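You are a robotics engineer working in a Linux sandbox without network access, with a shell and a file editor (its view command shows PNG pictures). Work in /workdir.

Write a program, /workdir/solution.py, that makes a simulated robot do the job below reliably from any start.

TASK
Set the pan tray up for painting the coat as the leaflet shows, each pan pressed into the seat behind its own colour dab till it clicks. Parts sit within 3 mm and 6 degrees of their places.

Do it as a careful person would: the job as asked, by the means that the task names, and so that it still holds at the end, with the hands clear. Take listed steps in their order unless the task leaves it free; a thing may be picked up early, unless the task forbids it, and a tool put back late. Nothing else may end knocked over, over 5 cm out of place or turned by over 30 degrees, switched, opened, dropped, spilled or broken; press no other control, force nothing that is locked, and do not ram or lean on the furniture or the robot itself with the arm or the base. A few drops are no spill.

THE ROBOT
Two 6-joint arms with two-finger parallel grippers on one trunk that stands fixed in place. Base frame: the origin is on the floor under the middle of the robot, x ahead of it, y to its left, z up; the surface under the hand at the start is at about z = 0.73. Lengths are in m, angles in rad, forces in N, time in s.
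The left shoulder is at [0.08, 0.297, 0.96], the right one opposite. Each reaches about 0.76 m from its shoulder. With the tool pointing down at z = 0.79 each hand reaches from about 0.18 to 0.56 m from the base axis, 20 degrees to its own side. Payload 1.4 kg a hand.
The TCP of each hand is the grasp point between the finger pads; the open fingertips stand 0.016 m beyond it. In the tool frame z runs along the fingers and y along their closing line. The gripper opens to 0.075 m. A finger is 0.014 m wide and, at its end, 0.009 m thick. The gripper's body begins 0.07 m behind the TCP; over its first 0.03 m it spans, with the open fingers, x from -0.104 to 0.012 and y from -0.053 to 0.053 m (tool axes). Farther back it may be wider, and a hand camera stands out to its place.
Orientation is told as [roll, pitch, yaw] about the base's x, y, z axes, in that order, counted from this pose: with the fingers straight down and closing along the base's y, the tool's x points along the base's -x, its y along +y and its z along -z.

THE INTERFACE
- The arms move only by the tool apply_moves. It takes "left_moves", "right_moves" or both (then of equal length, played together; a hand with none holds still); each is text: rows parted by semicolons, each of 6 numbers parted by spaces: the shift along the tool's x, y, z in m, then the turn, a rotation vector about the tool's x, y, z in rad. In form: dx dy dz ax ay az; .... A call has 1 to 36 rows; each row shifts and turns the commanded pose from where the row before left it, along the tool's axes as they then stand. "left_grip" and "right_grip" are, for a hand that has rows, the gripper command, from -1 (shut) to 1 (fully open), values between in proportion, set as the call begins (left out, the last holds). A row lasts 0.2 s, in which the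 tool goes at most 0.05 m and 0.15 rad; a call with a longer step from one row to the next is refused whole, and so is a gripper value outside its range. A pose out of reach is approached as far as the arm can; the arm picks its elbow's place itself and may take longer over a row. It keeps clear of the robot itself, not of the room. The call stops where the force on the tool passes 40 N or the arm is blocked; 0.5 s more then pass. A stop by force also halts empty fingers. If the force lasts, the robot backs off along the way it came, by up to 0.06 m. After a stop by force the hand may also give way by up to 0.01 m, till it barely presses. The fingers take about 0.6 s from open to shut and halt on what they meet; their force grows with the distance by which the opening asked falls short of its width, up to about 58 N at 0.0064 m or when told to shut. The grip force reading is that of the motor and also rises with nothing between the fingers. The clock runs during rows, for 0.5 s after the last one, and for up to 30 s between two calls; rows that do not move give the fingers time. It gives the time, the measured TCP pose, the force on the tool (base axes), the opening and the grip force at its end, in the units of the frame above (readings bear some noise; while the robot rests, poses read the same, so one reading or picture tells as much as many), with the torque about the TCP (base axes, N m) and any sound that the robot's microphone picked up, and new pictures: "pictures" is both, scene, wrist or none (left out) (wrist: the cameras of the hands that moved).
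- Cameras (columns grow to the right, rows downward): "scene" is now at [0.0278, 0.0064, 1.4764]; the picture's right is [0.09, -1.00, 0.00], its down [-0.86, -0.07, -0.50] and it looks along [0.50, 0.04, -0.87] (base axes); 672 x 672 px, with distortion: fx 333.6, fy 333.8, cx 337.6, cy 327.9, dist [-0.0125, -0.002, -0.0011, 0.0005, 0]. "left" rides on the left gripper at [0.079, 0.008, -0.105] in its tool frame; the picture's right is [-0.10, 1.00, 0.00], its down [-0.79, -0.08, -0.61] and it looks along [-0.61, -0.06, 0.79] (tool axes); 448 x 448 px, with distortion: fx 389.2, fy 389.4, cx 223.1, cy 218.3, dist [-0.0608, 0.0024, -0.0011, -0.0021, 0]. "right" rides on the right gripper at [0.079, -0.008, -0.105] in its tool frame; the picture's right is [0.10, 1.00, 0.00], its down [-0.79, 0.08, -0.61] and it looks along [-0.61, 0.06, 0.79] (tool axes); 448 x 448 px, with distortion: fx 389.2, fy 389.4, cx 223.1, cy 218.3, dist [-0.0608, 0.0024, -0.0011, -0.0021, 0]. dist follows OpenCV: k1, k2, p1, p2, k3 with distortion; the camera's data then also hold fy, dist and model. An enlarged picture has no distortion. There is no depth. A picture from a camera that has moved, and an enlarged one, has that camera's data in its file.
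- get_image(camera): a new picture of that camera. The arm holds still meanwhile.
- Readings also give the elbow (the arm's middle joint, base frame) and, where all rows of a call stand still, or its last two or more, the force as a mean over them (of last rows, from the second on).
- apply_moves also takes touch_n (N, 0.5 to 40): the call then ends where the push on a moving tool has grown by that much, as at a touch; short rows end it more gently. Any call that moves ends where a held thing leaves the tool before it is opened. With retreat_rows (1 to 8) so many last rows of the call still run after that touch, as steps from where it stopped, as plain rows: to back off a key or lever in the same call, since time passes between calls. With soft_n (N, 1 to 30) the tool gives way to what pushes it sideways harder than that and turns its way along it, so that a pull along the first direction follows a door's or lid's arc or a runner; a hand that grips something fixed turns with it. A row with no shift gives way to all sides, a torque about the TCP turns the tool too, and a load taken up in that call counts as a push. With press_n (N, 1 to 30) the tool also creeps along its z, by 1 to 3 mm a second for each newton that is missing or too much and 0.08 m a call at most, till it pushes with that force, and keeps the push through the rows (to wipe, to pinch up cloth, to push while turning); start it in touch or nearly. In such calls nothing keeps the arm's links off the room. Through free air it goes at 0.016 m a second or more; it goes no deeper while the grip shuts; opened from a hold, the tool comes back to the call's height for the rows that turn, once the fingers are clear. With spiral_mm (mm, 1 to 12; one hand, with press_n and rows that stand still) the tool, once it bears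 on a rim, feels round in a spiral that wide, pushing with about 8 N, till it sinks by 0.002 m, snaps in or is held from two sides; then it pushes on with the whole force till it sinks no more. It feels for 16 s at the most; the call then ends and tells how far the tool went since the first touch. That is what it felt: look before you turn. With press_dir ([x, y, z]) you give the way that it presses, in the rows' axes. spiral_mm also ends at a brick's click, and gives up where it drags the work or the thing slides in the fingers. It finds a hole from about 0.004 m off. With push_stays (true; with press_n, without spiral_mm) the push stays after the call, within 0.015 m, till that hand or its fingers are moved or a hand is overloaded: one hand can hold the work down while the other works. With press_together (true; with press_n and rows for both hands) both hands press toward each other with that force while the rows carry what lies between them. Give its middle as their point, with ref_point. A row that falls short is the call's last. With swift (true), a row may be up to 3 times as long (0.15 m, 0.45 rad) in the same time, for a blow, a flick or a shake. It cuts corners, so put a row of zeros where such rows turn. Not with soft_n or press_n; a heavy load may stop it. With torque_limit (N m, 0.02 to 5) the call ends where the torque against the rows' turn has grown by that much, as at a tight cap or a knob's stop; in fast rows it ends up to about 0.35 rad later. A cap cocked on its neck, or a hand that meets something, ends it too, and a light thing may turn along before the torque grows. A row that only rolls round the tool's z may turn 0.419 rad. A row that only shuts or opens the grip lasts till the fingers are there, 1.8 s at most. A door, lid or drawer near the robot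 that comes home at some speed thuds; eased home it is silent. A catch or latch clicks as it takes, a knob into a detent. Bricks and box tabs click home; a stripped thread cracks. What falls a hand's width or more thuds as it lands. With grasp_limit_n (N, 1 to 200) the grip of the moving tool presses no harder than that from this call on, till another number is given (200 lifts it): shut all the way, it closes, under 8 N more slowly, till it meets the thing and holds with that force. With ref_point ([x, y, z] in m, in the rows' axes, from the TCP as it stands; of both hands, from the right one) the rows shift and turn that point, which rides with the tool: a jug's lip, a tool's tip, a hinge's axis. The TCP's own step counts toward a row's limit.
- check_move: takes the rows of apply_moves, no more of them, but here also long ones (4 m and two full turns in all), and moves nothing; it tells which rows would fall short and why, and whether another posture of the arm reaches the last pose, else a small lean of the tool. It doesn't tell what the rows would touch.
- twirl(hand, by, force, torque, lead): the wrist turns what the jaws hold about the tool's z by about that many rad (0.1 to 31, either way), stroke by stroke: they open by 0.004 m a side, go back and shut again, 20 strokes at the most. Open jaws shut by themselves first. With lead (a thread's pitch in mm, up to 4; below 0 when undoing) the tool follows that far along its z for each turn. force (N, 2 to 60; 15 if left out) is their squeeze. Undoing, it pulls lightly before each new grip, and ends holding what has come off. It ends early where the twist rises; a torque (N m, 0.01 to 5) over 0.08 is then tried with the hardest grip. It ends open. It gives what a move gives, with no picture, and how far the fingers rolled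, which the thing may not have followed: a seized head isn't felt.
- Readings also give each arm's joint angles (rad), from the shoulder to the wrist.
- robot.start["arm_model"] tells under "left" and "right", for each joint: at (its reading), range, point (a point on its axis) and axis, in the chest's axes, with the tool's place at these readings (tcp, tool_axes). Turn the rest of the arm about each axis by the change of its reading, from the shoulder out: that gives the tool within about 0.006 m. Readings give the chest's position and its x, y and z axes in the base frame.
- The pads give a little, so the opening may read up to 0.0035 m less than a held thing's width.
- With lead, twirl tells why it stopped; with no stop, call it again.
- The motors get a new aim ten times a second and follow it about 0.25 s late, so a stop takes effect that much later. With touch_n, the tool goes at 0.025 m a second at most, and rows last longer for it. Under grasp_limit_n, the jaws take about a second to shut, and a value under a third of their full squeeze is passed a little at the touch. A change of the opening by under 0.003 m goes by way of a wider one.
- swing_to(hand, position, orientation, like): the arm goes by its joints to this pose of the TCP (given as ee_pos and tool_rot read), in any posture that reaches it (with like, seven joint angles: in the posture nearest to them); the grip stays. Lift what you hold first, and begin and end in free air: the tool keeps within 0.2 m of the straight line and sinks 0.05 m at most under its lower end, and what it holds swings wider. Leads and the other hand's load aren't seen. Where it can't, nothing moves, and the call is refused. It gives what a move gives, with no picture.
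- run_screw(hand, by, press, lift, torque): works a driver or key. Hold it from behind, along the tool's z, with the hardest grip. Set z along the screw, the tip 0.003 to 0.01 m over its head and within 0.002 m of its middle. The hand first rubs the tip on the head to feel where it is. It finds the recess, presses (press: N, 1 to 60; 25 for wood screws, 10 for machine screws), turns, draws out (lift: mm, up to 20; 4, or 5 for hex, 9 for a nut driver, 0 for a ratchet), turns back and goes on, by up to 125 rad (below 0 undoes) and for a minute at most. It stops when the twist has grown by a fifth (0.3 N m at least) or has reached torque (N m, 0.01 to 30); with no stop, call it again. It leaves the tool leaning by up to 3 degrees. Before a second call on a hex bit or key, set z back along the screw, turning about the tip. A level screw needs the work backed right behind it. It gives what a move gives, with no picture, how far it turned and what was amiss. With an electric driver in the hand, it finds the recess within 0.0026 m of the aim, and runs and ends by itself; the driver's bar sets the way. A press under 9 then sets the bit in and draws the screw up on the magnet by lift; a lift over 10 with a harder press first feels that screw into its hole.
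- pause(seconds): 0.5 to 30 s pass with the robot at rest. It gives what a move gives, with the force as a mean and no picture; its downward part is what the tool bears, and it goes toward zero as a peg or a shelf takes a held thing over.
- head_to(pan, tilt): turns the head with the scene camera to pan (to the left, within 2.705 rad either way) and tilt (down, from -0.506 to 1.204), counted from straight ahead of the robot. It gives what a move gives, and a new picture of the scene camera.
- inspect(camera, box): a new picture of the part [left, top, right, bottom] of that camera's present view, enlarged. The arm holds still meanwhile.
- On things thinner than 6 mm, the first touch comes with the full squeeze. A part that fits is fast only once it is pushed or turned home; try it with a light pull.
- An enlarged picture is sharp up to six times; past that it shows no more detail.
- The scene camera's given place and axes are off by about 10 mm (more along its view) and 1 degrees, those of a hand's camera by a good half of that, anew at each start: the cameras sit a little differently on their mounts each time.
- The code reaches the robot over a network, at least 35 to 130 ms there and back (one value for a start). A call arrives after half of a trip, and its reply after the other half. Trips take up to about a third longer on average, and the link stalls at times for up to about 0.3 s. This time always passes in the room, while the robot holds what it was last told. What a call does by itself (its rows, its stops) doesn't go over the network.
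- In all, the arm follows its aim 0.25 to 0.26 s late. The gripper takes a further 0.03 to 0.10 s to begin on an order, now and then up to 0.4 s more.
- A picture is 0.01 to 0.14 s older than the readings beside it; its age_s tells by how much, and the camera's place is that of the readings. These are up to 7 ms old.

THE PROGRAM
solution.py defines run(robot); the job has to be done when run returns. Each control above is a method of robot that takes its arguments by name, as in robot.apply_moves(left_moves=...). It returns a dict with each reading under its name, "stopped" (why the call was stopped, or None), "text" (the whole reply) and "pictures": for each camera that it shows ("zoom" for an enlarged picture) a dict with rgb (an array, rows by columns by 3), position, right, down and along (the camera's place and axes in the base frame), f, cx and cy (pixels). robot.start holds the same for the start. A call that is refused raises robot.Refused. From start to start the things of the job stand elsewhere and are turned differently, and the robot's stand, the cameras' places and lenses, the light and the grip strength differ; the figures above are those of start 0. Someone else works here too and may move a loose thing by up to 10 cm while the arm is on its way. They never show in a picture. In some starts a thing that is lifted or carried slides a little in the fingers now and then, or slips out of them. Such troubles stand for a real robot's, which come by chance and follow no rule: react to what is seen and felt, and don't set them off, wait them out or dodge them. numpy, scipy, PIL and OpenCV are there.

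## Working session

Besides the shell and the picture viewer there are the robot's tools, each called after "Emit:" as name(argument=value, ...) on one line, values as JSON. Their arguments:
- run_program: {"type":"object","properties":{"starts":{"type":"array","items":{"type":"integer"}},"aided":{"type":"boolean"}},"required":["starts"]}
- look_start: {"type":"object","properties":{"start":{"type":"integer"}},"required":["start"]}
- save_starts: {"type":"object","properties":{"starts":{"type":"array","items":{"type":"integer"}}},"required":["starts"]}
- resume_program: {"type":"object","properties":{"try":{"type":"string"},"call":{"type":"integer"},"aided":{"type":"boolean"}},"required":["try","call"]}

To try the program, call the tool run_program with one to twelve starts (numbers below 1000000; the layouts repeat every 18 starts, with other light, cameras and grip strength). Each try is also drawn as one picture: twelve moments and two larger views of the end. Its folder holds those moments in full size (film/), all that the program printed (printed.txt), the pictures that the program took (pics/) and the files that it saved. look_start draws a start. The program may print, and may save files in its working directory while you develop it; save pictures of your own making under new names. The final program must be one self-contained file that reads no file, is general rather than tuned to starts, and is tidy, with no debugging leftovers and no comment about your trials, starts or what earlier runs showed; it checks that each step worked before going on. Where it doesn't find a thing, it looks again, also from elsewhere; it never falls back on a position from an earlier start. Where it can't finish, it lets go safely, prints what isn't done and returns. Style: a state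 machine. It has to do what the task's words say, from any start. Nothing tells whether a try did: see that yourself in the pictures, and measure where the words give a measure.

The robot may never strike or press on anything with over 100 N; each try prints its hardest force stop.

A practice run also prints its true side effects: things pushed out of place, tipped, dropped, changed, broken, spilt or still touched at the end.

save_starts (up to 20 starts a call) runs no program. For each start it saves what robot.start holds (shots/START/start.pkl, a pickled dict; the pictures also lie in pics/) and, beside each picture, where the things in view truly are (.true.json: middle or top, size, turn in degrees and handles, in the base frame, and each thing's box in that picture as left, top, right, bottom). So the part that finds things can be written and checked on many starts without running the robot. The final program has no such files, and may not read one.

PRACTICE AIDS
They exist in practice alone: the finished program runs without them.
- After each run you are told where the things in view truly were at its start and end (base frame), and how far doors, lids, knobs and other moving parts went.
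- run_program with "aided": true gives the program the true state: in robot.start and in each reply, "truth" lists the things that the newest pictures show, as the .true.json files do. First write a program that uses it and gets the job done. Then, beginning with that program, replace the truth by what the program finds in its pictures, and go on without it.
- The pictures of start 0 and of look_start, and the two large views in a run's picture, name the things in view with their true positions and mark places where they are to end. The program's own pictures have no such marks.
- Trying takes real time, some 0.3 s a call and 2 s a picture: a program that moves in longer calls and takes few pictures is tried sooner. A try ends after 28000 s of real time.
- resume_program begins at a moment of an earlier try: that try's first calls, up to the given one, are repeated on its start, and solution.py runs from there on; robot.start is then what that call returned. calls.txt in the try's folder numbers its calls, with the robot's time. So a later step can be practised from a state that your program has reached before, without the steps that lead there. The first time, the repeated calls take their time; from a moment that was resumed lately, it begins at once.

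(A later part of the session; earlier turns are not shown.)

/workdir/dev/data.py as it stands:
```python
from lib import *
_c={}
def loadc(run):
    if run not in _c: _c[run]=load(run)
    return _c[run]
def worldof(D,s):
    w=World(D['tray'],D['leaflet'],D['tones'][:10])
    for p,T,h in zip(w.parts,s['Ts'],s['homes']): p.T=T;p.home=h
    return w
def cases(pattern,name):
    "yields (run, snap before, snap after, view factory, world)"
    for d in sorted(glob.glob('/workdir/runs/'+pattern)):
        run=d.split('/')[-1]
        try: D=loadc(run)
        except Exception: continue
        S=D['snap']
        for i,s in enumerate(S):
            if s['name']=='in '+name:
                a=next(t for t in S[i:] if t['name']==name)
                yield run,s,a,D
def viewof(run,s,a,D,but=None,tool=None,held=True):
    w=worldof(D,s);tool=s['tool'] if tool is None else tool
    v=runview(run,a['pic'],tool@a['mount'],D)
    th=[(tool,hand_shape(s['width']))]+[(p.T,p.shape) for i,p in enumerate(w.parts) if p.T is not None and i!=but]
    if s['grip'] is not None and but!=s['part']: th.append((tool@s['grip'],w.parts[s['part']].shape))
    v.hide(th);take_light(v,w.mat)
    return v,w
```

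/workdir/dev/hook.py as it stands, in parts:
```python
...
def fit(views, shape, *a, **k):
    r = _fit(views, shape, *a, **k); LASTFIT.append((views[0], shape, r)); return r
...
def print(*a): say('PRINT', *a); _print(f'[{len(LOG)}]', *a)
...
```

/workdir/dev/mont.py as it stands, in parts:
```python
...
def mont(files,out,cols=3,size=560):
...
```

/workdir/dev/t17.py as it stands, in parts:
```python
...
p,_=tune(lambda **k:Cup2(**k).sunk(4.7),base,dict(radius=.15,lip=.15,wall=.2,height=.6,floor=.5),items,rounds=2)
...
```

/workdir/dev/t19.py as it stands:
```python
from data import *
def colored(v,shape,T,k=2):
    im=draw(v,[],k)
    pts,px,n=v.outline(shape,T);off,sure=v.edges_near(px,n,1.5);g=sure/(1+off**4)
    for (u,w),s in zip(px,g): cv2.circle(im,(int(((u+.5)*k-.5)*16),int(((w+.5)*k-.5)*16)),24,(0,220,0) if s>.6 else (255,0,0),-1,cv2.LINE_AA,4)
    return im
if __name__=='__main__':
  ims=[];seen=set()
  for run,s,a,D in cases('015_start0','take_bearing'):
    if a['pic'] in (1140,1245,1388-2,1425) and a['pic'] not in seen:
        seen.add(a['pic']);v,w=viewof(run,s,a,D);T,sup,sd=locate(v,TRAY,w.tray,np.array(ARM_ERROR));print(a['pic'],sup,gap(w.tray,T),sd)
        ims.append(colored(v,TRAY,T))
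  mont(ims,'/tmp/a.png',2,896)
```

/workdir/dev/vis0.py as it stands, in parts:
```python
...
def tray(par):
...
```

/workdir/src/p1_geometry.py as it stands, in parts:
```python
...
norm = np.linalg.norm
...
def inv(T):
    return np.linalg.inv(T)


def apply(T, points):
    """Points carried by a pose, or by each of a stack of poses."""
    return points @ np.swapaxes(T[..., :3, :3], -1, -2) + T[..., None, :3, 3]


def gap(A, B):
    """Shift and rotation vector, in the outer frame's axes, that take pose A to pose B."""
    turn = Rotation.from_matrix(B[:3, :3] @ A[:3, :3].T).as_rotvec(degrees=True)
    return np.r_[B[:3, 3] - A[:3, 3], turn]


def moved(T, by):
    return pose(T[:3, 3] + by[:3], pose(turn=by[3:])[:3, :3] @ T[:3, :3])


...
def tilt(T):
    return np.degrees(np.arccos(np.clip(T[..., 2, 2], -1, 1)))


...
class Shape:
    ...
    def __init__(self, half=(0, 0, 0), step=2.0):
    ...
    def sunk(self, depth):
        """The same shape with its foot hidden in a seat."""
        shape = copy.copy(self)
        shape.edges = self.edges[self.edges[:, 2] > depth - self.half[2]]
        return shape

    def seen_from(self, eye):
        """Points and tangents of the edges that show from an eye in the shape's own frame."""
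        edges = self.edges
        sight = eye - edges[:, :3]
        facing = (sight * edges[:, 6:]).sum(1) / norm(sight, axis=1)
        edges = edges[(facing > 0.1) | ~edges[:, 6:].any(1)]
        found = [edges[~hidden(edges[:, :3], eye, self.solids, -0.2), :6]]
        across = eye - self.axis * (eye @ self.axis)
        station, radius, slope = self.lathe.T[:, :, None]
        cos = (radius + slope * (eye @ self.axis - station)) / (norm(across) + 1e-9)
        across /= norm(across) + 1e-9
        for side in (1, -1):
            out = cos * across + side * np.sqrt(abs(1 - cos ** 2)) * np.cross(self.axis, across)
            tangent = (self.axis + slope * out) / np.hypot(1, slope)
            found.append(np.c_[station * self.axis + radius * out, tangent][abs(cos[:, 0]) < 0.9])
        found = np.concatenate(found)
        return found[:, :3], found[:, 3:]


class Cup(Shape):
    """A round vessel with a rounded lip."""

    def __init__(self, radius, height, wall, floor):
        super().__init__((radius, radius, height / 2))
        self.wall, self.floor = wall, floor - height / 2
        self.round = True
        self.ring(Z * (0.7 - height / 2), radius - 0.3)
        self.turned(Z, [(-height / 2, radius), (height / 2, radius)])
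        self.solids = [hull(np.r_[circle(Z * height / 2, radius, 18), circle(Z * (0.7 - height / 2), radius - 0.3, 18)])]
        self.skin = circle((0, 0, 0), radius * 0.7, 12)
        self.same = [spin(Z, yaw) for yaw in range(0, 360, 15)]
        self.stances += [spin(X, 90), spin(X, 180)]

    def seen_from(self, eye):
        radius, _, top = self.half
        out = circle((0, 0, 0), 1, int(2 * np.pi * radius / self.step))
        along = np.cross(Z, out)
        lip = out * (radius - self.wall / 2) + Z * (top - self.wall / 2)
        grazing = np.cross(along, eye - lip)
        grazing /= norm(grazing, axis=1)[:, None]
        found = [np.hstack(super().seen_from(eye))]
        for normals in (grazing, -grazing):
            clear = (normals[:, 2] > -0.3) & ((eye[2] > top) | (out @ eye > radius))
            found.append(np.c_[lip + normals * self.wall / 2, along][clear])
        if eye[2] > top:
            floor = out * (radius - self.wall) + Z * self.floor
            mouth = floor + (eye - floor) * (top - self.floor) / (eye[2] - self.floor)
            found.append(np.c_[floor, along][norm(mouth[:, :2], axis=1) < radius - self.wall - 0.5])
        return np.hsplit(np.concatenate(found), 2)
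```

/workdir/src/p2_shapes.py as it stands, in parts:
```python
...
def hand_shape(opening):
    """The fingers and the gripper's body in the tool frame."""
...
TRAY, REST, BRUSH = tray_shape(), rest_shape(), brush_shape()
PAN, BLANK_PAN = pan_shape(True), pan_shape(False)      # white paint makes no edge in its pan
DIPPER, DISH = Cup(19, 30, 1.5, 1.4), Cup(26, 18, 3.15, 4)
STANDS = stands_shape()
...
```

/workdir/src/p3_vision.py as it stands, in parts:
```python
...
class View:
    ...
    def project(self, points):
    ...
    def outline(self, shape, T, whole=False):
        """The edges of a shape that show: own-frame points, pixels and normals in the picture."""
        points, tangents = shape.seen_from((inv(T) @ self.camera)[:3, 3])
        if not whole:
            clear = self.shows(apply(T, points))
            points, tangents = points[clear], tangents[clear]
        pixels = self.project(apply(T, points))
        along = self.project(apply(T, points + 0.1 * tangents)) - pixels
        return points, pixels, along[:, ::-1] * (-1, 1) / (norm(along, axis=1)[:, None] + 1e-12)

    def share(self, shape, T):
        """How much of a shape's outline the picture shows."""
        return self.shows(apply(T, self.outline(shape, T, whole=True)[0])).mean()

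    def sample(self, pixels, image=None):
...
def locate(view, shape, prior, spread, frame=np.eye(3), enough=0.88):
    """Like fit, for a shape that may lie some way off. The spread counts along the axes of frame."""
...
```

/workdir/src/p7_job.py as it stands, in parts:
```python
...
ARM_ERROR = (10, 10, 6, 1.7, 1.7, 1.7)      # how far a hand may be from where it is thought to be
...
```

View /tmp/a.png

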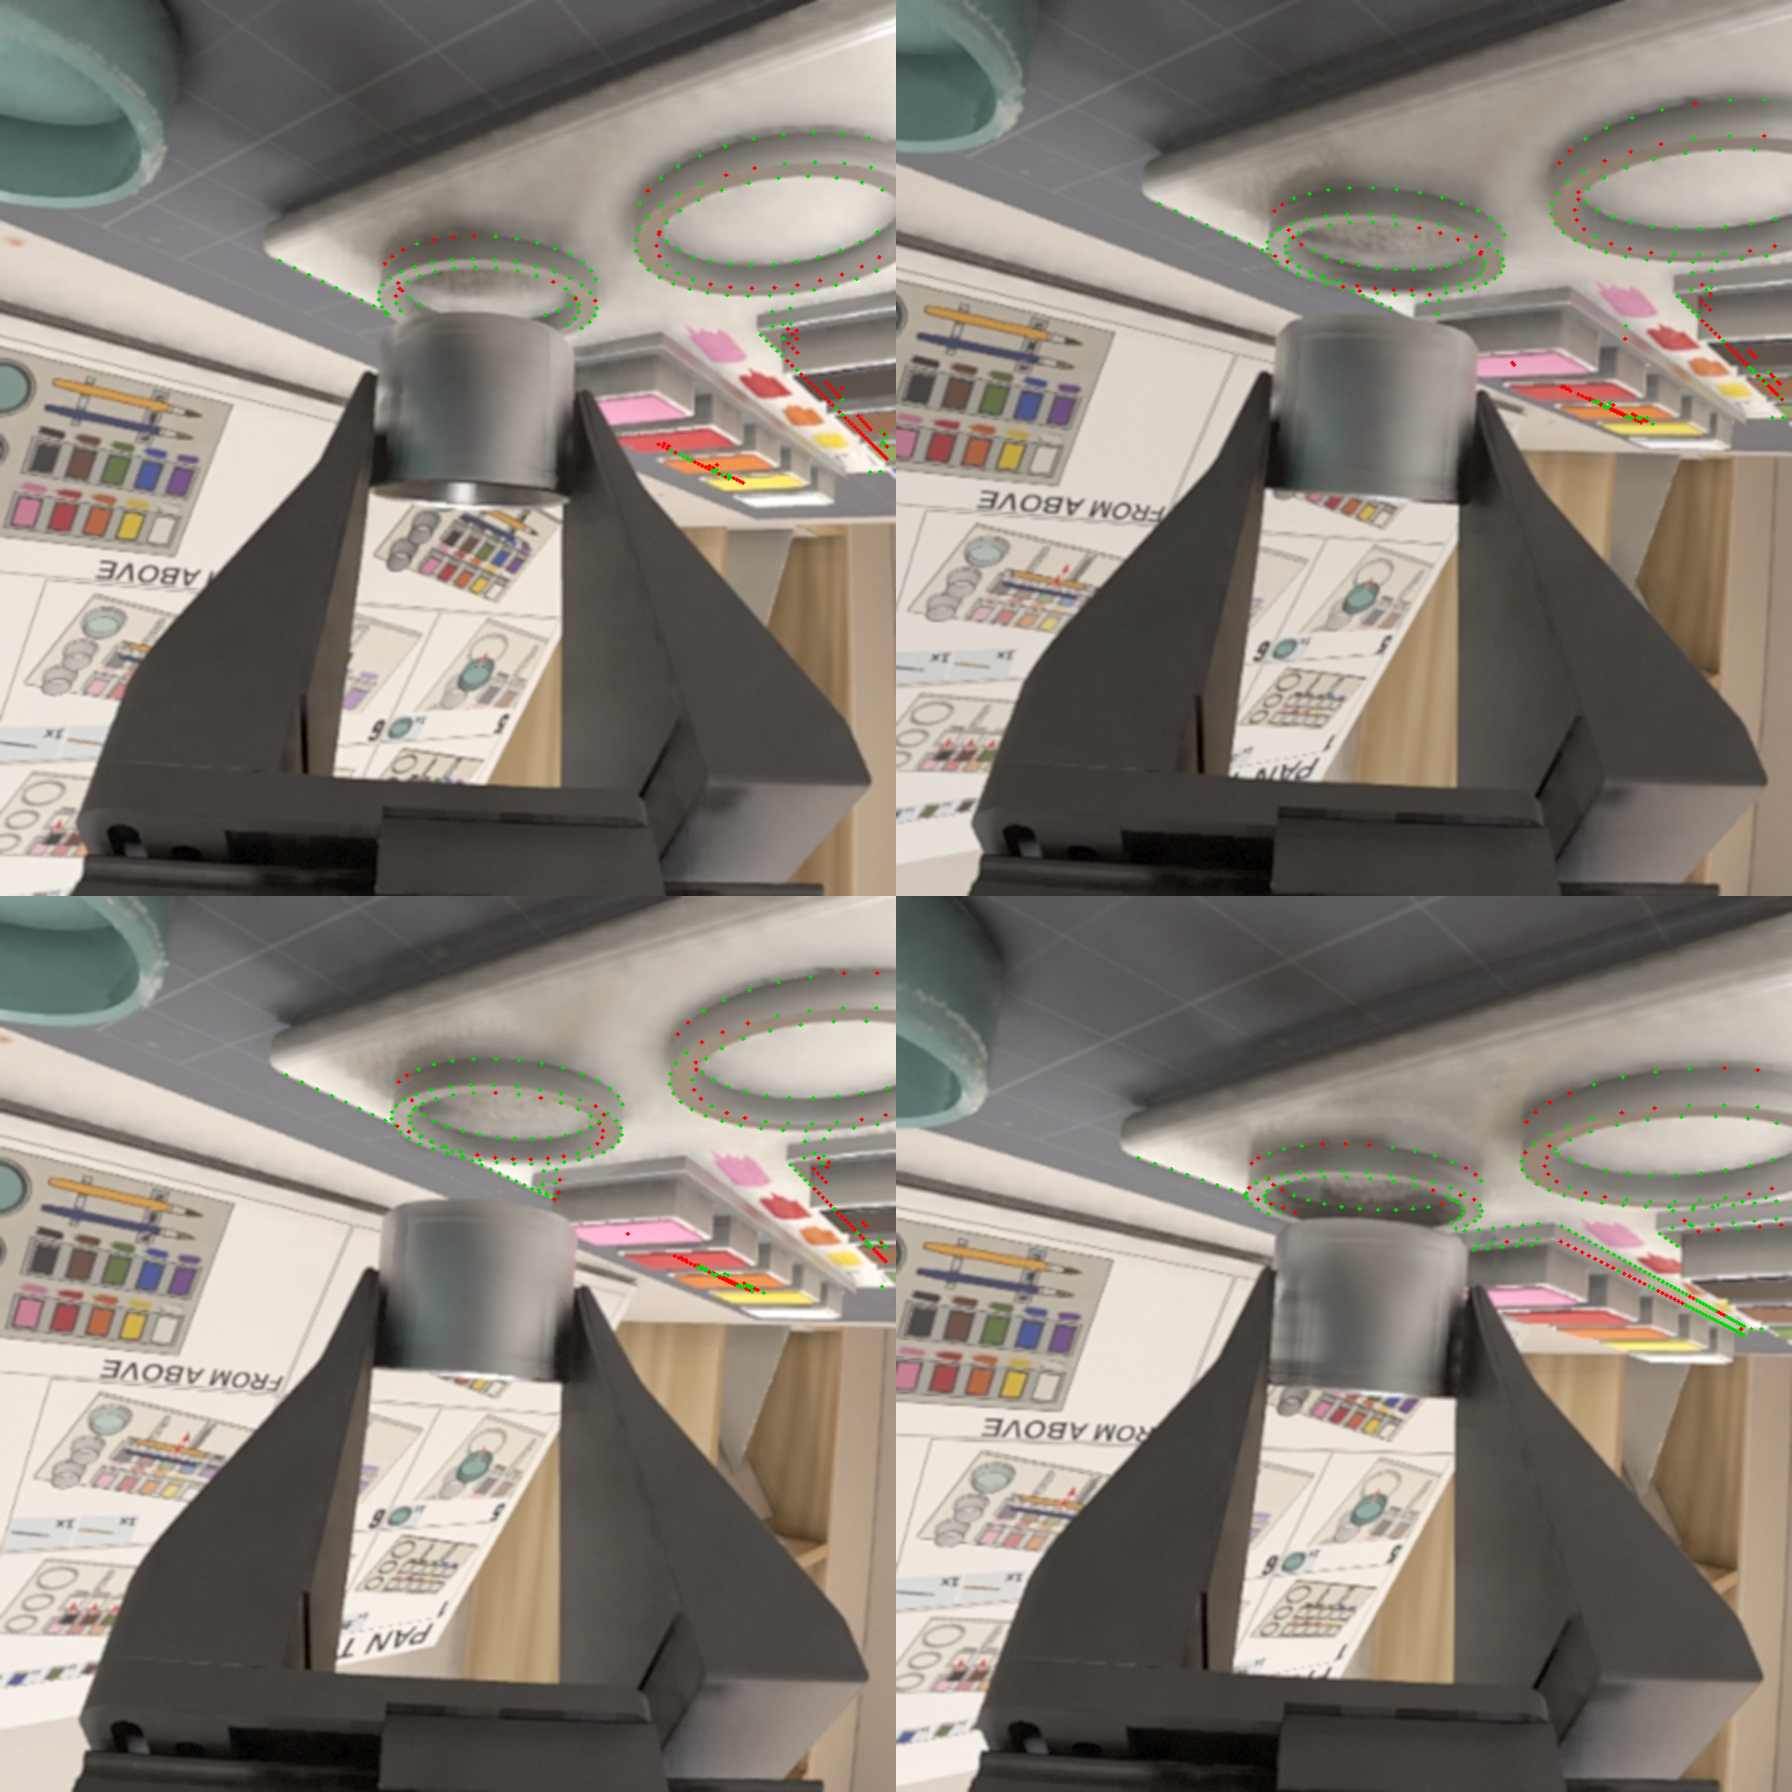

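```bash
cd /workdir; cp -r src /tmp/src_015; python3 - <<'E'
import re
def sub(f,a,b,n=1):
    s=open('src/'+f).read(); assert s.count(a)==n,(f,a,s.count(a)); open('src/'+f,'w').write(s.replace(a,b))
sub('p1_geometry.py','''    def seen_from(self, eye):
        """Points and tangents''','''    def holding(self, things):
        """The same shape with other things, as (pose, shape), set into it."""
        shape = copy.copy(self)
        for T, thing in things:
            edges = thing.edges[::2] @ np.kron(np.eye(3), T[:3, :3].T) + np.r_[T[:3, 3], np.zeros(6)]
            shape.edges = np.r_[shape.edges, edges]
            shape.solids = shape.solids + [planes @ inv(T) for planes in thing.solids]
        return shape

    def seen_from(self, eye):
        """Points and tangents''')
sub('p1_geometry.py','''    def __init__(self, radius, height, wall, floor):
        super().__init__((radius, radius, height / 2))
        self.wall, self.floor = wall, floor - height / 2
''','''    def __init__(self, radius, height, wall, floor, lip):
        super().__init__((radius, radius, height / 2))
        self.wall, self.floor = wall, floor - height / 2
        self.lip = lip                      # the radius and height of the lip's core
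''')
sub('p1_geometry.py',"lip = out * (radius - self.wall / 2) + Z * (top - self.wall / 2)","lip = out * self.lip[0] + Z * self.lip[1]")
sub('p2_shapes.py',"DIPPER, DISH = Cup(19, 30, 1.5, 1.4), Cup(26, 18, 3.15, 4)","DIPPER, DISH = Cup(19, 30, 1.5, 2, (18.75, 14.05)), Cup(26, 18, 3.15, 4, (24.4, 7.4))")
sub('p3_vision.py','''        along = self.project(apply(T, points + 0.1 * tangents)) - pixels
        return points, pixels, along[:, ::-1] * (-1, 1) / (norm(along, axis=1)[:, None] + 1e-12)
''','''        along = self.project(apply(T, points + 0.1 * tangents)) - pixels
        normals = along[:, ::-1] * (-1, 1) / (norm(along, axis=1)[:, None] + 1e-12)
        # An edge that runs away from the eye keeps fewer of its points.
        broadside = norm(np.cross(tangents, eye - points), axis=1) / norm(eye - points, axis=1)
        kept = np.diff(np.cumsum(np.minimum(1.2 * broadside, 1)).astype(int), prepend=0) > 0
        return points[kept], pixels[kept], normals[kept]
''')
sub('p3_vision.py','''        points, tangents = shape.seen_from((inv(T) @ self.camera)[:3, 3])
''','''        eye = (inv(T) @ self.camera)[:3, 3]
        points, tangents = shape.seen_from(eye)
''')
E
cd dev; cat t7.py; cat > t20.py <<'E'
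from t19 import *
rng=np.random.default_rng(1);rows=[];seen=set();ims=[];n=0
for run,s,a,D in cases(sys.argv[1],'take_bearing'):
    if (run,a['pic']) in seen: continue
    seen.add((run,a['pic']));n+=1
    lean=180-tilt(s['tool'])
    if n%(2 if lean>33 else 9): continue
    v,w=viewof(run,a,a,D)
    home=[(p.seat,p.look.sunk(p.depth)) for p in w.parts if p.home];S=TRAY.holding(home)
    def hide(full):
        th=[(v.camera@inv(a['mount']),hand_shape(s['width']+2))]+[(p.T,p.shape) for p in w.parts if p.T is not None and not(p.home and full)]
        if s['grip'] is not None: th.append((th[0][0]@s['grip'],w.parts[s['part']].shape))
        v.hide(th)
    hide(True);T0,sup0,sd=locate(v,S,w.tray,np.array(ARM_ERROR),enough=.75)
    v.camera=w.tray@inv(T0)@v.camera;cam=v.camera
    out=f'{run} {a["pic"]} part {s["part"]} lean {lean:.0f} sup {sup0:.2f} n {len(v.outline(S,w.tray)[0])}'
    res={0:[],1:[]}
    for k in range(3):
        P=moved(w.tray,rng.normal(size=6)*np.array(ARM_ERROR)*.8);v.camera=w.tray@inv(P)@cam
        for full in (0,1):
            hide(full);t0=time.time();T,sup,_=locate(v,S if full else TRAY,w.tray,np.array(ARM_ERROR))
            c=w.tray@inv(T)@v.camera;e=norm((c@inv(a['mount']))[:3,3]-(cam@inv(a['mount']))[:3,3])
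            res[full].append(f'{sup:.2f}'+(f'!{e:.0f}' if e>1.5 else ''))
    print(out,'|',*res[0],'|',*res[1],f't{time.time()-t0:.1f}',flush=True)
E
(OMP_NUM_THREADS=1 timeout 560 python3 t20.py '015_start[06]' > /tmp/o1 2>&1 &  OMP_NUM_THREADS=1 timeout 560 python3 t20.py '015_start[18]*' >/tmp/o2 2>&1; wait); cat /tmp/o1 /tmp/o2
```

```text
from data import *
rng=np.random.default_rng(0);n=0;t0=time.time();bad=0;tot=0;sups=[]
for run,s,a,D in cases(sys.argv[1],'take_bearing'):
    if '12' in run and s['call']>20: continue
    n+=1
    if n%int(sys.argv[2]): continue
    v,w=viewof(run,s,a,D)
    sp=np.array((10,10,6,1.7,1.7,1.7))
    T,sup,_=locate(v,TRAY,w.tray,sp);res=[(T,sup)]
    tool=w.tray@inv(T)@s['tool']
    for k in range(2):
        t2=moved(tool,rng.uniform(-1,1,6)*(16,16,9,2.7,2.7,2.7))
        v2,_=viewof(run,s,a,D,tool=t2);T2,sup2,_=locate(v2,TRAY,w.tray,sp)
        res.append((w.tray@inv(T2)@t2,sup2))
    res[0]=(tool,sup);best=max(res,key=lambda r:r[1]);sups.append(best[1])
    errs=[norm(gap(best[0],r[0])[:3]) for r in res];tot+=3;bad+=sum(e>1 for e in errs)
    if max(errs)>1 or best[1]<0.75: print(run,a['pic'],'d',gap(s['tool'],best[0]).round(1),np.round([r[1] for r in res],2),np.round(errs,1),flush=True)
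print(bad,tot,'t',(time.time()-t0)/tot,np.percentile(sups,[0,5,25,50,100]))
015_start0 69 part 1 lean 10 sup 0.83 n 560 | 0.84 0.85 0.84 | 0.82 0.82 0.83 t2.0
015_start0 143 part 2 lean 9 sup 0.82 n 534 | 0.83 0.80 0.83 | 0.82 0.82 0.82 t1.9
015_start0 216 part 2 lean 19 sup 0.80 n 553 | 0.68!4 0.81!2 0.79!2 | 0.80 0.80 0.80 t2.4
015_start0 313 part 2 lean 21 sup 0.94 n 436 | 0.89 0.93 0.92 | 0.94 0.94 0.94 t1.3
015_start0 373 part 3 lean 23 sup 0.86 n 407 | 0.92 0.91 0.92 | 0.87 0.87 0.87 t1.9
015_start0 446 part 4 lean 22 sup 0.88 n 379 | 0.93 0.93 0.91 | 0.88 0.88 0.88 t1.3
015_start0 513 part 5 lean 0 sup 0.86 n 340 | 0.86 0.88 0.74 | 0.86 0.86 0.82 t2.0
015_start0 599 part 6 lean 3 sup 0.76 n 578 | 0.65 0.84 0.82 | 0.76 0.76 0.76 t2.3
015_start0 674 part 6 lean 3 sup 0.76 n 615 | 0.79 0.79 0.69 | 0.76 0.76 0.76 t2.2
015_start0 781 part 6 lean 2 sup 0.84 n 544 | 0.91 0.92 0.71 | 0.84 0.84 0.84 t2.0
015_start0 860 part 8 lean 3 sup 0.78 n 622 | 0.82 0.78 0.80 | 0.78 0.78 0.78 t2.3
015_start0 942 part 8 lean 4 sup 0.78 n 618 | 0.83 0.82 0.83 | 0.78 0.78 0.78 t2.1
015_start0 1015 part 8 lean 4 sup 0.77 n 630 | 0.87 0.87 0.81 | 0.78 0.78 0.78 t2.5
015_start0 1140 part 10 lean 40 sup 0.79 n 469 | 0.81 0.83 0.74 | 0.79 0.79 0.79 t2.4
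015_start0 1211 part 10 lean 41 sup 0.78 n 471 | 0.80 0.81 0.80 | 0.78 0.78 0.79 t2.0
015_start0 1281 part 10 lean 50 sup 0.79 n 506 | 0.71 0.80 0.82 | 0.79 0.79 0.79 t2.8
015_start0 1352 part 10 lean 51 sup 0.79 n 525 | 0.79 0.79 0.82 | 0.79 0.79 0.79 t2.5
015_start0 1423 part 10 lean 48 sup 0.79 n 508 | 0.74 0.86 0.73 | 0.79 0.79 0.79 t2.3
015_start0 1437 part 10 lean 47 sup 0.76 n 385 | 0.70!3 0.69!2 0.69 | 0.76 0.76 0.75 t2.6
015_start0 1516 part 11 lean 3 sup 0.81 n 442 | 0.80 0.81 0.81 | 0.82 0.82 0.81 t2.2
015_start0 1563 part 11 lean 1 sup 0.79 n 750 | 0.76 0.76 0.80 | 0.78 0.78 0.79 t2.4
015_start0 1605 part 11 lean 0 sup 0.83 n 576 | 0.85 0.84 0.84 | 0.83 0.83 0.83 t2.2
015_start0 1669 part 13 lean 1 sup 0.85 n 499 | 0.88 0.72 0.79 | 0.85 0.85 0.85 t2.4
015_start0 1727 part 15 lean 1 sup 0.75 n 133 | 0.86!2 0.87!2 0.85!2 | 0.88!2 0.89!2 0.88!2 t2.0
015_start0 1775 part 15 lean 0 sup 0.77 n 447 | 0.76 0.68 0.83 | 0.78 0.78 0.79 t2.9
015_start6 53 part 1 lean 20 sup 0.93 n 428 | 0.94 0.91 0.93 | 0.93 0.93 0.93 t1.2
015_start6 127 part 3 lean 29 sup 0.80 n 393 | 0.87 0.84!2 0.90!2 | 0.91!2 0.91!2 0.90!2 t1.2
015_start6 210 part 5 lean 10 sup 0.84 n 494 | 0.84 0.89 0.91 | 0.84 0.84 0.84 t2.2
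015_start6 293 part 6 lean 7 sup 0.84 n 518 | 0.66 0.80 0.83 | 0.84 0.84 0.84 t2.1
015_start6 373 part 6 lean 5 sup 0.83 n 559 | 0.71 0.74 0.82 | 0.83 0.83 0.83 t2.0
015_start6 484 part 6 lean 1 sup 0.81 n 658 | 0.78 0.83 0.82 | 0.82 0.82 0.82 t2.3
015_start6 554 part 8 lean 19 sup 0.84 n 676 | 0.91 0.91 0.85 | 0.84 0.84 0.84 t1.9
015_start6 608 part 8 lean 11 sup 0.83 n 683 | 0.79 0.91 0.76 | 0.85 0.84 0.85 t2.0
015_start6 729 part 8 lean 20 sup 0.78 n 683 | 0.73 0.79 0.78 | 0.78 0.78 0.78 t2.3
015_start6 789 part 8 lean 4 sup 0.81 n 690 | 0.85 0.82 0.80 | 0.82 0.81 0.82 t2.3
015_start16 70 part 1 lean 21 sup 0.82 n 555 | 0.84 0.84 0.83 | 0.82 0.82 0.82 t2.2
015_start16 141 part 3 lean 31 sup 0.89 n 435 | 0.92 0.72 0.83 | 0.89 0.84 0.86 t2.0
015_start16 198 part 4 lean 16 sup 0.83 n 496 | 0.83 0.83 0.82 | 0.83 0.83 0.83 t2.2
015_start16 262 part 4 lean 27 sup 0.85 n 531 | 0.84 0.86 0.80 | 0.85 0.85 0.85 t2.3
015_start16 374 part 5 lean 1 sup 0.83 n 419 | 0.87 0.89 0.83 | 0.85 0.85 0.85 t2.1
015_start16 457 part 7 lean 6 sup 0.80 n 656 | 0.79 0.85 0.84 | 0.81 0.81 0.81 t2.3
015_start16 542 part 7 lean 7 sup 0.82 n 708 | 0.78 0.88 0.70 | 0.82 0.82 0.81 t2.5
015_start16 620 part 7 lean 7 sup 0.81 n 718 | 0.73 0.86 0.84 | 0.80 0.81 0.80 t2.4
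015_start16 734 part 9 lean 19 sup 0.85 n 731 | 0.88!2 0.87!2 0.72 | 0.85 0.85 0.86 t2.4
015_start16 807 part 11 lean 1 sup 0.83 n 339 | 0.85 0.85 0.79 | 0.83 0.83 0.84 t2.4
015_start16 878 part 13 lean 11 sup 0.80 n 396 | 0.81 0.73 0.74 | 0.80 0.80 0.80 t2.2
015_start16 933 part 14 lean 1 sup 0.79 n 478 | 0.78 0.70 0.81 | 0.78 0.77 0.79 t3.2
015_start8 21 part 0 lean 10 sup 0.85 n 291 | 0.87!2 0.87!2 0.85 | 0.87!2 0.87!2 0.85 t1.4
015_start8 128 part 2 lean 19 sup 0.86 n 383 | 0.91 0.91 0.84 | 0.86 0.86 0.86 t1.6
015_start8 214 part 5 lean 0 sup 0.80 n 406 | 0.87 0.87 0.84 | 0.79 0.78 0.79 t1.9
015_start8 299 part 7 lean 5 sup 0.77 n 648 | 0.76 0.81 0.82 | 0.77 0.77 0.77 t2.4
015_start8 376 part 7 lean 6 sup 0.76 n 660 | 0.76 0.81 0.80 | 0.77 0.77 0.77 t2.0
015_start8 450 part 7 lean 6 sup 0.77 n 640 | 0.80 0.79 0.70 | 0.77 0.77 0.77 t2.1
015_start8 554 part 7 lean 10 sup 0.74 n 600 | 0.79 0.78 0.75 | 0.74 0.74 0.73 t1.9
015_start8 622 part 9 lean 20 sup 0.86 n 570 | 0.91 0.86 0.88 | 0.86 0.86 0.86 t1.8
015_start8 701 part 11 lean 1 sup 0.77 n 713 | 0.78 0.80 0.81 | 0.77 0.77 0.78 t2.0
015_start8 771 part 14 lean 1 sup 0.96 n 41 | 0.95!5 0.76!6 0.94!6 | 0.92!5 0.95!2 0.94!6 t1.5
015_start8 820 part 15 lean 0 sup 0.74 n 450 | 0.87 0.67 0.54 | 0.74 0.74 0.74 t2.9
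```

```bash
cd /workdir/dev; cat > t21.py <<'E'
from t19 import *
ims=[];seen=set()
want={('015_start8',554),('015_start0',1015),('015_start0',1352),('015_start8',820)}
for run,s,a,D in cases('015*','take_bearing'):
    if (run,a['pic']) not in want or (run,a['pic']) in seen: continue
    seen.add((run,a['pic']))
    v,w=viewof(run,a,a,D)
    home=[(p.seat,p.look.sunk(p.depth)) for p in w.parts if p.home];S=TRAY.holding(home)
    th=[(v.camera@inv(a['mount']),hand_shape(s['width']+2))]+[(p.T,p.shape) for p in w.parts if p.T is not None and not(p.home)]
    if s['grip'] is not None: th.append((th[0][0]@s['grip'],w.parts[s['part']].shape))
    v.hide(th);T0,sup0,sd=locate(v,S,w.tray,np.array(ARM_ERROR));ims.append(colored(v,S,T0))
mont(ims,'/tmp/a.png',2,896)
E
OMP_NUM_THREADS=1 python3 t21.py
```

```text
(no output)
```

View /tmp/a.png

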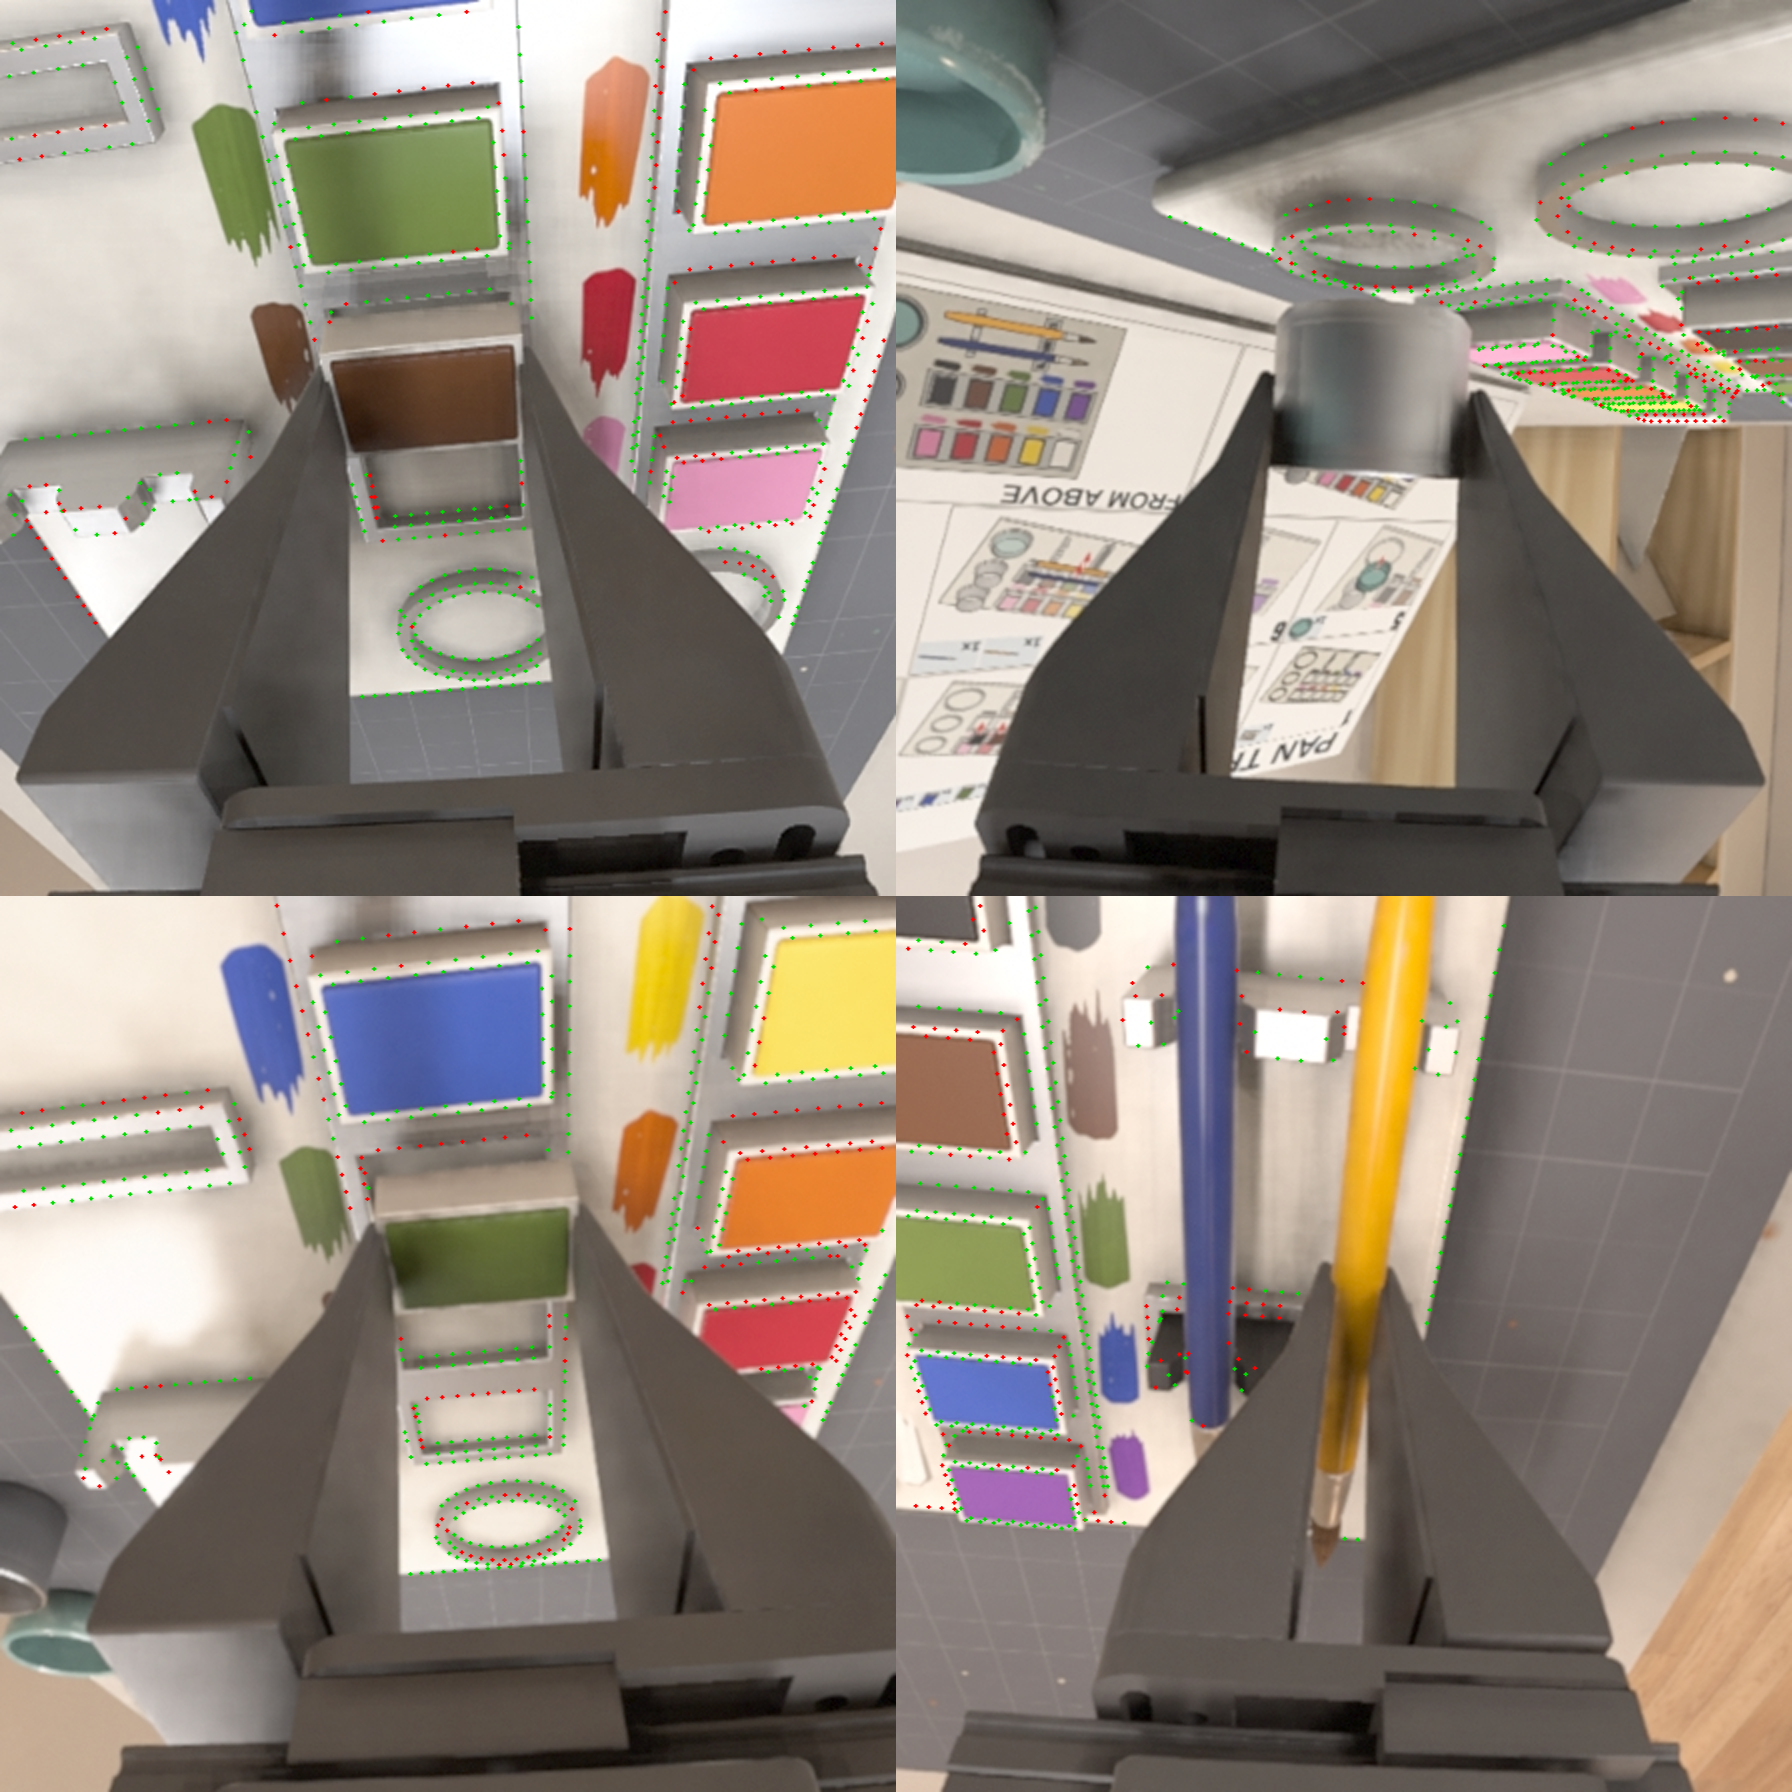

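```bash
cd /workdir; cat > dev/sub.py <<'E'
def sub(f,a,b,n=1):
    import glob
    f=glob.glob('/workdir/src/'+f+'*')[0]
    s=open(f).read(); assert s.count(a)==n,(f,a,s.count(a)); open(f,'w').write(s.replace(a,b))
E
cd dev; python3 - <<'E'
from sub import sub
sub('p1','''        """The same shape with other things, as (pose, shape), set into it."""
        shape = copy.copy(self)
        for T, thing in things:
            edges = thing.edges[::2] @ np.kron(np.eye(3), T[:3, :3].T) + np.r_[T[:3, 3], np.zeros(6)]
            shape.edges = np.r_[shape.edges, edges]
            shape.solids = shape.solids + [planes @ inv(T) for planes in thing.solids]
        return shape
''','''        """The same shape, partly hidden by things that are set into it, as (pose, shape)."""
        shape = copy.copy(self)
        shape.solids = self.solids + [planes @ inv(T) - (0, 0, 0, 1.2) for T, thing in things for planes in thing.solids]
        return shape
''')
E
sed -i 's/enough=.75/enough=.9/; s/for full in (0,1)/for full in (1,)/; s/range(3)/range(5)/' t20.py
(OMP_NUM_THREADS=1 timeout 560 python3 t20.py '015_start[06]' > /tmp/o1 2>&1 &  OMP_NUM_THREADS=1 timeout 560 python3 t20.py '015_start[18]*' >/tmp/o2 2>&1; wait); cat /tmp/o1 /tmp/o2 | cut -c10-
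```

```text
0 69 part 1 lean 10 sup 0.86 n 512 | | 0.86 0.86 0.86 0.86 0.86 t1.5
0 143 part 2 lean 9 sup 0.84 n 449 | | 0.84 0.85 0.85 0.84 0.85 t1.8
0 216 part 2 lean 19 sup 0.83 n 451 | | 0.83 0.83 0.83 0.82 0.82 t1.9
0 313 part 2 lean 21 sup 0.97 n 322 | | 0.97 0.96 0.97 0.97 0.96 t1.1
0 373 part 3 lean 23 sup 0.93 n 283 | | 0.93 0.93 0.93 0.93 0.93 t1.1
0 446 part 4 lean 22 sup 0.93 n 261 | | 0.93 0.93 0.93 0.93 0.93 t1.0
0 513 part 5 lean 0 sup 0.88 n 241 | | 0.88 0.88!2 0.88 0.88 0.87!2 t1.4
0 599 part 6 lean 3 sup 0.84 n 333 | | 0.84 0.84 0.84 0.84 0.84 t1.9
0 674 part 6 lean 3 sup 0.84 n 349 | | 0.85 0.84 0.84 0.84 0.84 t2.0
0 781 part 6 lean 2 sup 0.93 n 322 | | 0.93 0.93 0.93 0.93 0.93 t1.2
0 860 part 8 lean 3 sup 0.88 n 348 | | 0.88 0.88 0.88 0.88 0.88 t1.5
0 942 part 8 lean 4 sup 0.87 n 344 | | 0.87 0.87 0.88 0.87 0.88 t1.5
0 1015 part 8 lean 4 sup 0.87 n 353 | | 0.87 0.87 0.87 0.87 0.87 t1.6
0 1140 part 10 lean 40 sup 0.85 n 196 | | 0.85 0.85 0.85 0.85 0.85 t1.7
0 1211 part 10 lean 41 sup 0.85 n 198 | | 0.85 0.85 0.85 0.85 0.85 t1.6
0 1281 part 10 lean 50 sup 0.84 n 222 | | 0.84 0.85 0.84 0.85 0.84 t2.0
0 1352 part 10 lean 51 sup 0.83 n 226 | | 0.83 0.83 0.83 0.83 0.83 t1.7
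0 1423 part 10 lean 48 sup 0.83 n 225 | | 0.83 0.83 0.74 0.83 0.83 t1.7
0 1437 part 10 lean 47 sup 0.69 n 140 | | 0.72!2 0.70 0.70 0.69 0.69!2 t1.9
0 1516 part 11 lean 3 sup 0.83 n 310 | | 0.83 0.83 0.83 0.83 0.83 t1.7
0 1563 part 11 lean 1 sup 0.84 n 495 | | 0.83 0.83 0.81 0.83 0.83 t2.0
0 1605 part 11 lean 0 sup 0.86 n 409 | | 0.86 0.86 0.86 0.86 0.86 t1.7
0 1669 part 13 lean 1 sup 0.88 n 275 | | 0.88 0.88 0.88 0.88 0.88 t1.2
0 1727 part 15 lean 1 sup 0.88 n 118 | | 0.76!7 0.88 0.76!6 0.88 0.88 t1.8
0 1775 part 15 lean 0 sup 0.94 n 168 | | 0.94 0.94 0.94 0.94 0.94 t1.3
6 53 part 1 lean 20 sup 0.95 n 377 | | 0.95 0.95 0.95 0.95 0.95 t1.0
6 127 part 3 lean 29 sup 0.92 n 303 | | 0.87!3 0.88!3 0.88!3 0.87!3 0.86!2 t1.3
6 210 part 5 lean 10 sup 0.91 n 307 | | 0.91!2 0.91!2 0.91!2 0.91 0.91 t0.9
6 293 part 6 lean 7 sup 0.86 n 299 | | 0.86 0.85 0.86 0.86 0.86 t1.6
6 373 part 6 lean 5 sup 0.87 n 327 | | 0.87 0.87 0.87 0.87 0.87 t1.5
6 484 part 6 lean 1 sup 0.90 n 405 | | 0.90 0.90 0.90 0.90 0.90 t1.2
6 554 part 8 lean 19 sup 0.92 n 415 | | 0.92 0.92 0.92 0.84!4 0.92 t1.8
6 608 part 8 lean 11 sup 0.95 n 428 | | 0.95 0.95 0.95 0.95 0.95 t1.3
6 729 part 8 lean 20 sup 0.82 n 385 | | 0.82 0.82 0.82 0.82 0.82 t1.8
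6 789 part 8 lean 4 sup 0.86 n 401 | | 0.86 0.85 0.86 0.86 0.86 t1.8
16 70 part 1 lean 21 sup 0.84 n 494 | | 0.84 0.84 0.84 0.84 0.84 t1.5
16 141 part 3 lean 31 sup 0.96 n 288 | | 0.91 0.91 0.92 0.92 0.91 t1.0
16 198 part 4 lean 16 sup 0.84 n 330 | | 0.84 0.84 0.84 0.84 0.84 t1.8
16 262 part 4 lean 27 sup 0.86 n 379 | | 0.86 0.86 0.86 0.86 0.86 t1.9
16 374 part 5 lean 1 sup 0.90 n 266 | | 0.90 0.91 0.90 0.91 0.90 t1.1
16 457 part 7 lean 6 sup 0.87 n 342 | | 0.86 0.86 0.87 0.86 0.87 t1.8
16 542 part 7 lean 7 sup 0.87 n 376 | | 0.87 0.87 0.87 0.87 0.87 t2.0
16 620 part 7 lean 7 sup 0.87 n 398 | | 0.87 0.87 0.87 0.87 0.87 t1.8
16 734 part 9 lean 19 sup 0.93 n 384 | | 0.93 0.93 0.93 0.93 0.93 t1.2
16 807 part 11 lean 1 sup 0.85 n 177 | | 0.85 0.85 0.85 0.85 0.85 t1.6
16 878 part 13 lean 11 sup 0.87 n 155 | | 0.86 0.86 0.87 0.86 0.87 t1.4
16 933 part 14 lean 1 sup 0.90 n 188 | | 0.87 0.89 0.88 0.89 0.87 t1.8
8 21 part 0 lean 10 sup 0.85 n 291 | | 0.86!2 0.86!2 0.85 0.86!2 0.86!2 t1.4
8 128 part 2 lean 19 sup 0.92 n 286 | | 0.93 0.93 0.93 0.93 0.93 t1.0
8 214 part 5 lean 0 sup 0.88 n 269 | | 0.88 0.88 0.88 0.88 0.88 t1.0
8 299 part 7 lean 5 sup 0.83 n 410 | | 0.83 0.83 0.83 0.83 0.83 t1.5
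8 376 part 7 lean 6 sup 0.83 n 415 | | 0.82 0.82 0.82 0.83 0.82 t1.5
8 450 part 7 lean 6 sup 0.82 n 406 | | 0.82 0.82 0.82 0.82 0.82 t1.8
8 554 part 7 lean 10 sup 0.82 n 382 | | 0.82 0.82 0.82 0.82 0.82 t1.9
8 622 part 9 lean 20 sup 0.93 n 317 | | 0.93 0.93 0.93 0.93 0.93 t1.0
8 701 part 11 lean 1 sup 0.86 n 380 | | 0.87 0.86 0.85 0.87 0.86 t1.7
8 771 part 14 lean 1 sup 0.98 n 30 | | 0.89!10 0.97!5 0.85!8 0.97!2 0.81!7 t1.6
8 820 part 15 lean 0 sup 0.90 n 164 | | 0.89 0.90 0.90 0.90 0.90 t2.0
```

```bash
cd /workdir/dev; cat > t21.py <<'E'
from t19 import *
ims=[];seen=set();rng=np.random.default_rng(1)
want={('015_start6',127),('015_start6',210),('015_start8',21)}
for run,s,a,D in cases('015*','take_bearing'):
    if (run,a['pic']) not in want or (run,a['pic']) in seen: continue
    seen.add((run,a['pic']))
    v,w=viewof(run,a,a,D)
    home=[(p.seat,p.shape) for p in w.parts if p.home];S=TRAY.holding(home)
    def hide():
        th=[(v.camera@inv(a['mount']),hand_shape(s['width']+2))]+[(p.T,p.shape) for p in w.parts if p.T is not None and not(p.home)]
        if s['grip'] is not None: th.append((th[0][0]@s['grip'],w.parts[s['part']].shape))
        v.hide(th)
    hide();T0,sup0,sd=locate(v,S,w.tray,np.array(ARM_ERROR));print(run,a['pic'],sup0,sd);ims.append(colored(v,S,T0))
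    v.camera=w.tray@inv(T0)@v.camera;cam=v.camera;worst=(0,0)
    for k in range(4):
        P=moved(w.tray,rng.normal(size=6)*np.array(ARM_ERROR)*.8);v.camera=w.tray@inv(P)@cam;hide()
        T,sup,_=locate(v,S,w.tray,np.array(ARM_ERROR),enough=.99)
        c=w.tray@inv(T)@v.camera;g=gap(cam@inv(a['mount']),c@inv(a['mount']));print('   ',round(sup,2),g,end=' ')
        if norm(g)>worst[0]: worst=norm(g),colored(v,S,T)
        T,sup,_=fit([v],S,T,np.array(ARM_ERROR),w.tray,reaches=(3,2,1.5,1.5,1.5,1.5));c=w.tray@inv(T)@v.camera;g=gap(cam@inv(a['mount']),c@inv(a['mount']));print('   ',round(sup,2),g)
    ims.append(worst[1])
mont(ims[:4],'/tmp/a.png',2,896)
E
OMP_NUM_THREADS=1 python3 t21.py
```

```text
015_start6 127 0.915100671909738 [0.07 0.07 0.17 0.22 0.24 0.07]
    0.86 [ 0.34 -1.25 -1.97  0.99  1.05 -0.44]     0.87 [ 0.45 -1.26 -2.02  1.03  1.16 -0.45]
    0.87 [ 0.42 -1.21 -2.06  0.93  1.15 -0.44]     0.87 [ 0.54 -1.23 -2.17  0.95  1.29 -0.44]
    0.92 [-0.03  0.05  0.02 -0.05 -0.04  0.01]     0.91 [-0.03  0.06  0.01 -0.05 -0.03  0.02]
    0.86 [ 0.16 -1.23 -1.65  1.01  0.77 -0.47]     0.86 [ 0.38 -1.23 -1.93  1.    1.06 -0.45]
015_start6 210 0.9131416720883492 [0.19 0.08 0.23 0.15 0.13 0.1 ]
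    0.91 [-0.01 -0.01  0.01  0.02 -0.01  0.01]     0.91 [-0.01 -0.01  0.    0.02 -0.01  0.01]
    0.91 [ 1.02 -1.1  -1.92 -0.08 -0.73  0.01]     0.91 [ 1.02 -1.1  -1.92 -0.08 -0.73  0.01]
    0.91 [ 1.   -1.11 -1.89 -0.05 -0.73  0.03]     0.91 [ 1.   -1.11 -1.89 -0.05 -0.73  0.03]
    0.91 [-0. -0.  0.  0. -0.  0.]     0.91 [-0.    0.    0.01  0.   -0.    0.  ]
015_start8 21 0.847865860751945 [0.17 0.12 0.39 0.2  0.18 0.11]
    0.85 [-0.04 -0.05  0.04  0.05 -0.03  0.02]     0.85 [-0.05 -0.05  0.05  0.05 -0.03  0.02]
    0.85 [ 0.   -0.01  0.02  0.01  0.03  0.01]     0.85 [-0.01 -0.01  0.03  0.02  0.02  0.01]
    0.85 [-0.03 -0.05  0.07  0.05  0.01  0.02]     0.85 [-0.04 -0.05  0.08  0.06  0.    0.03]
    0.86 [-0.21  0.72  1.6   0.17  0.91  0.11]     0.88 [-0.27  0.84  1.87  0.21  1.05  0.14]
```

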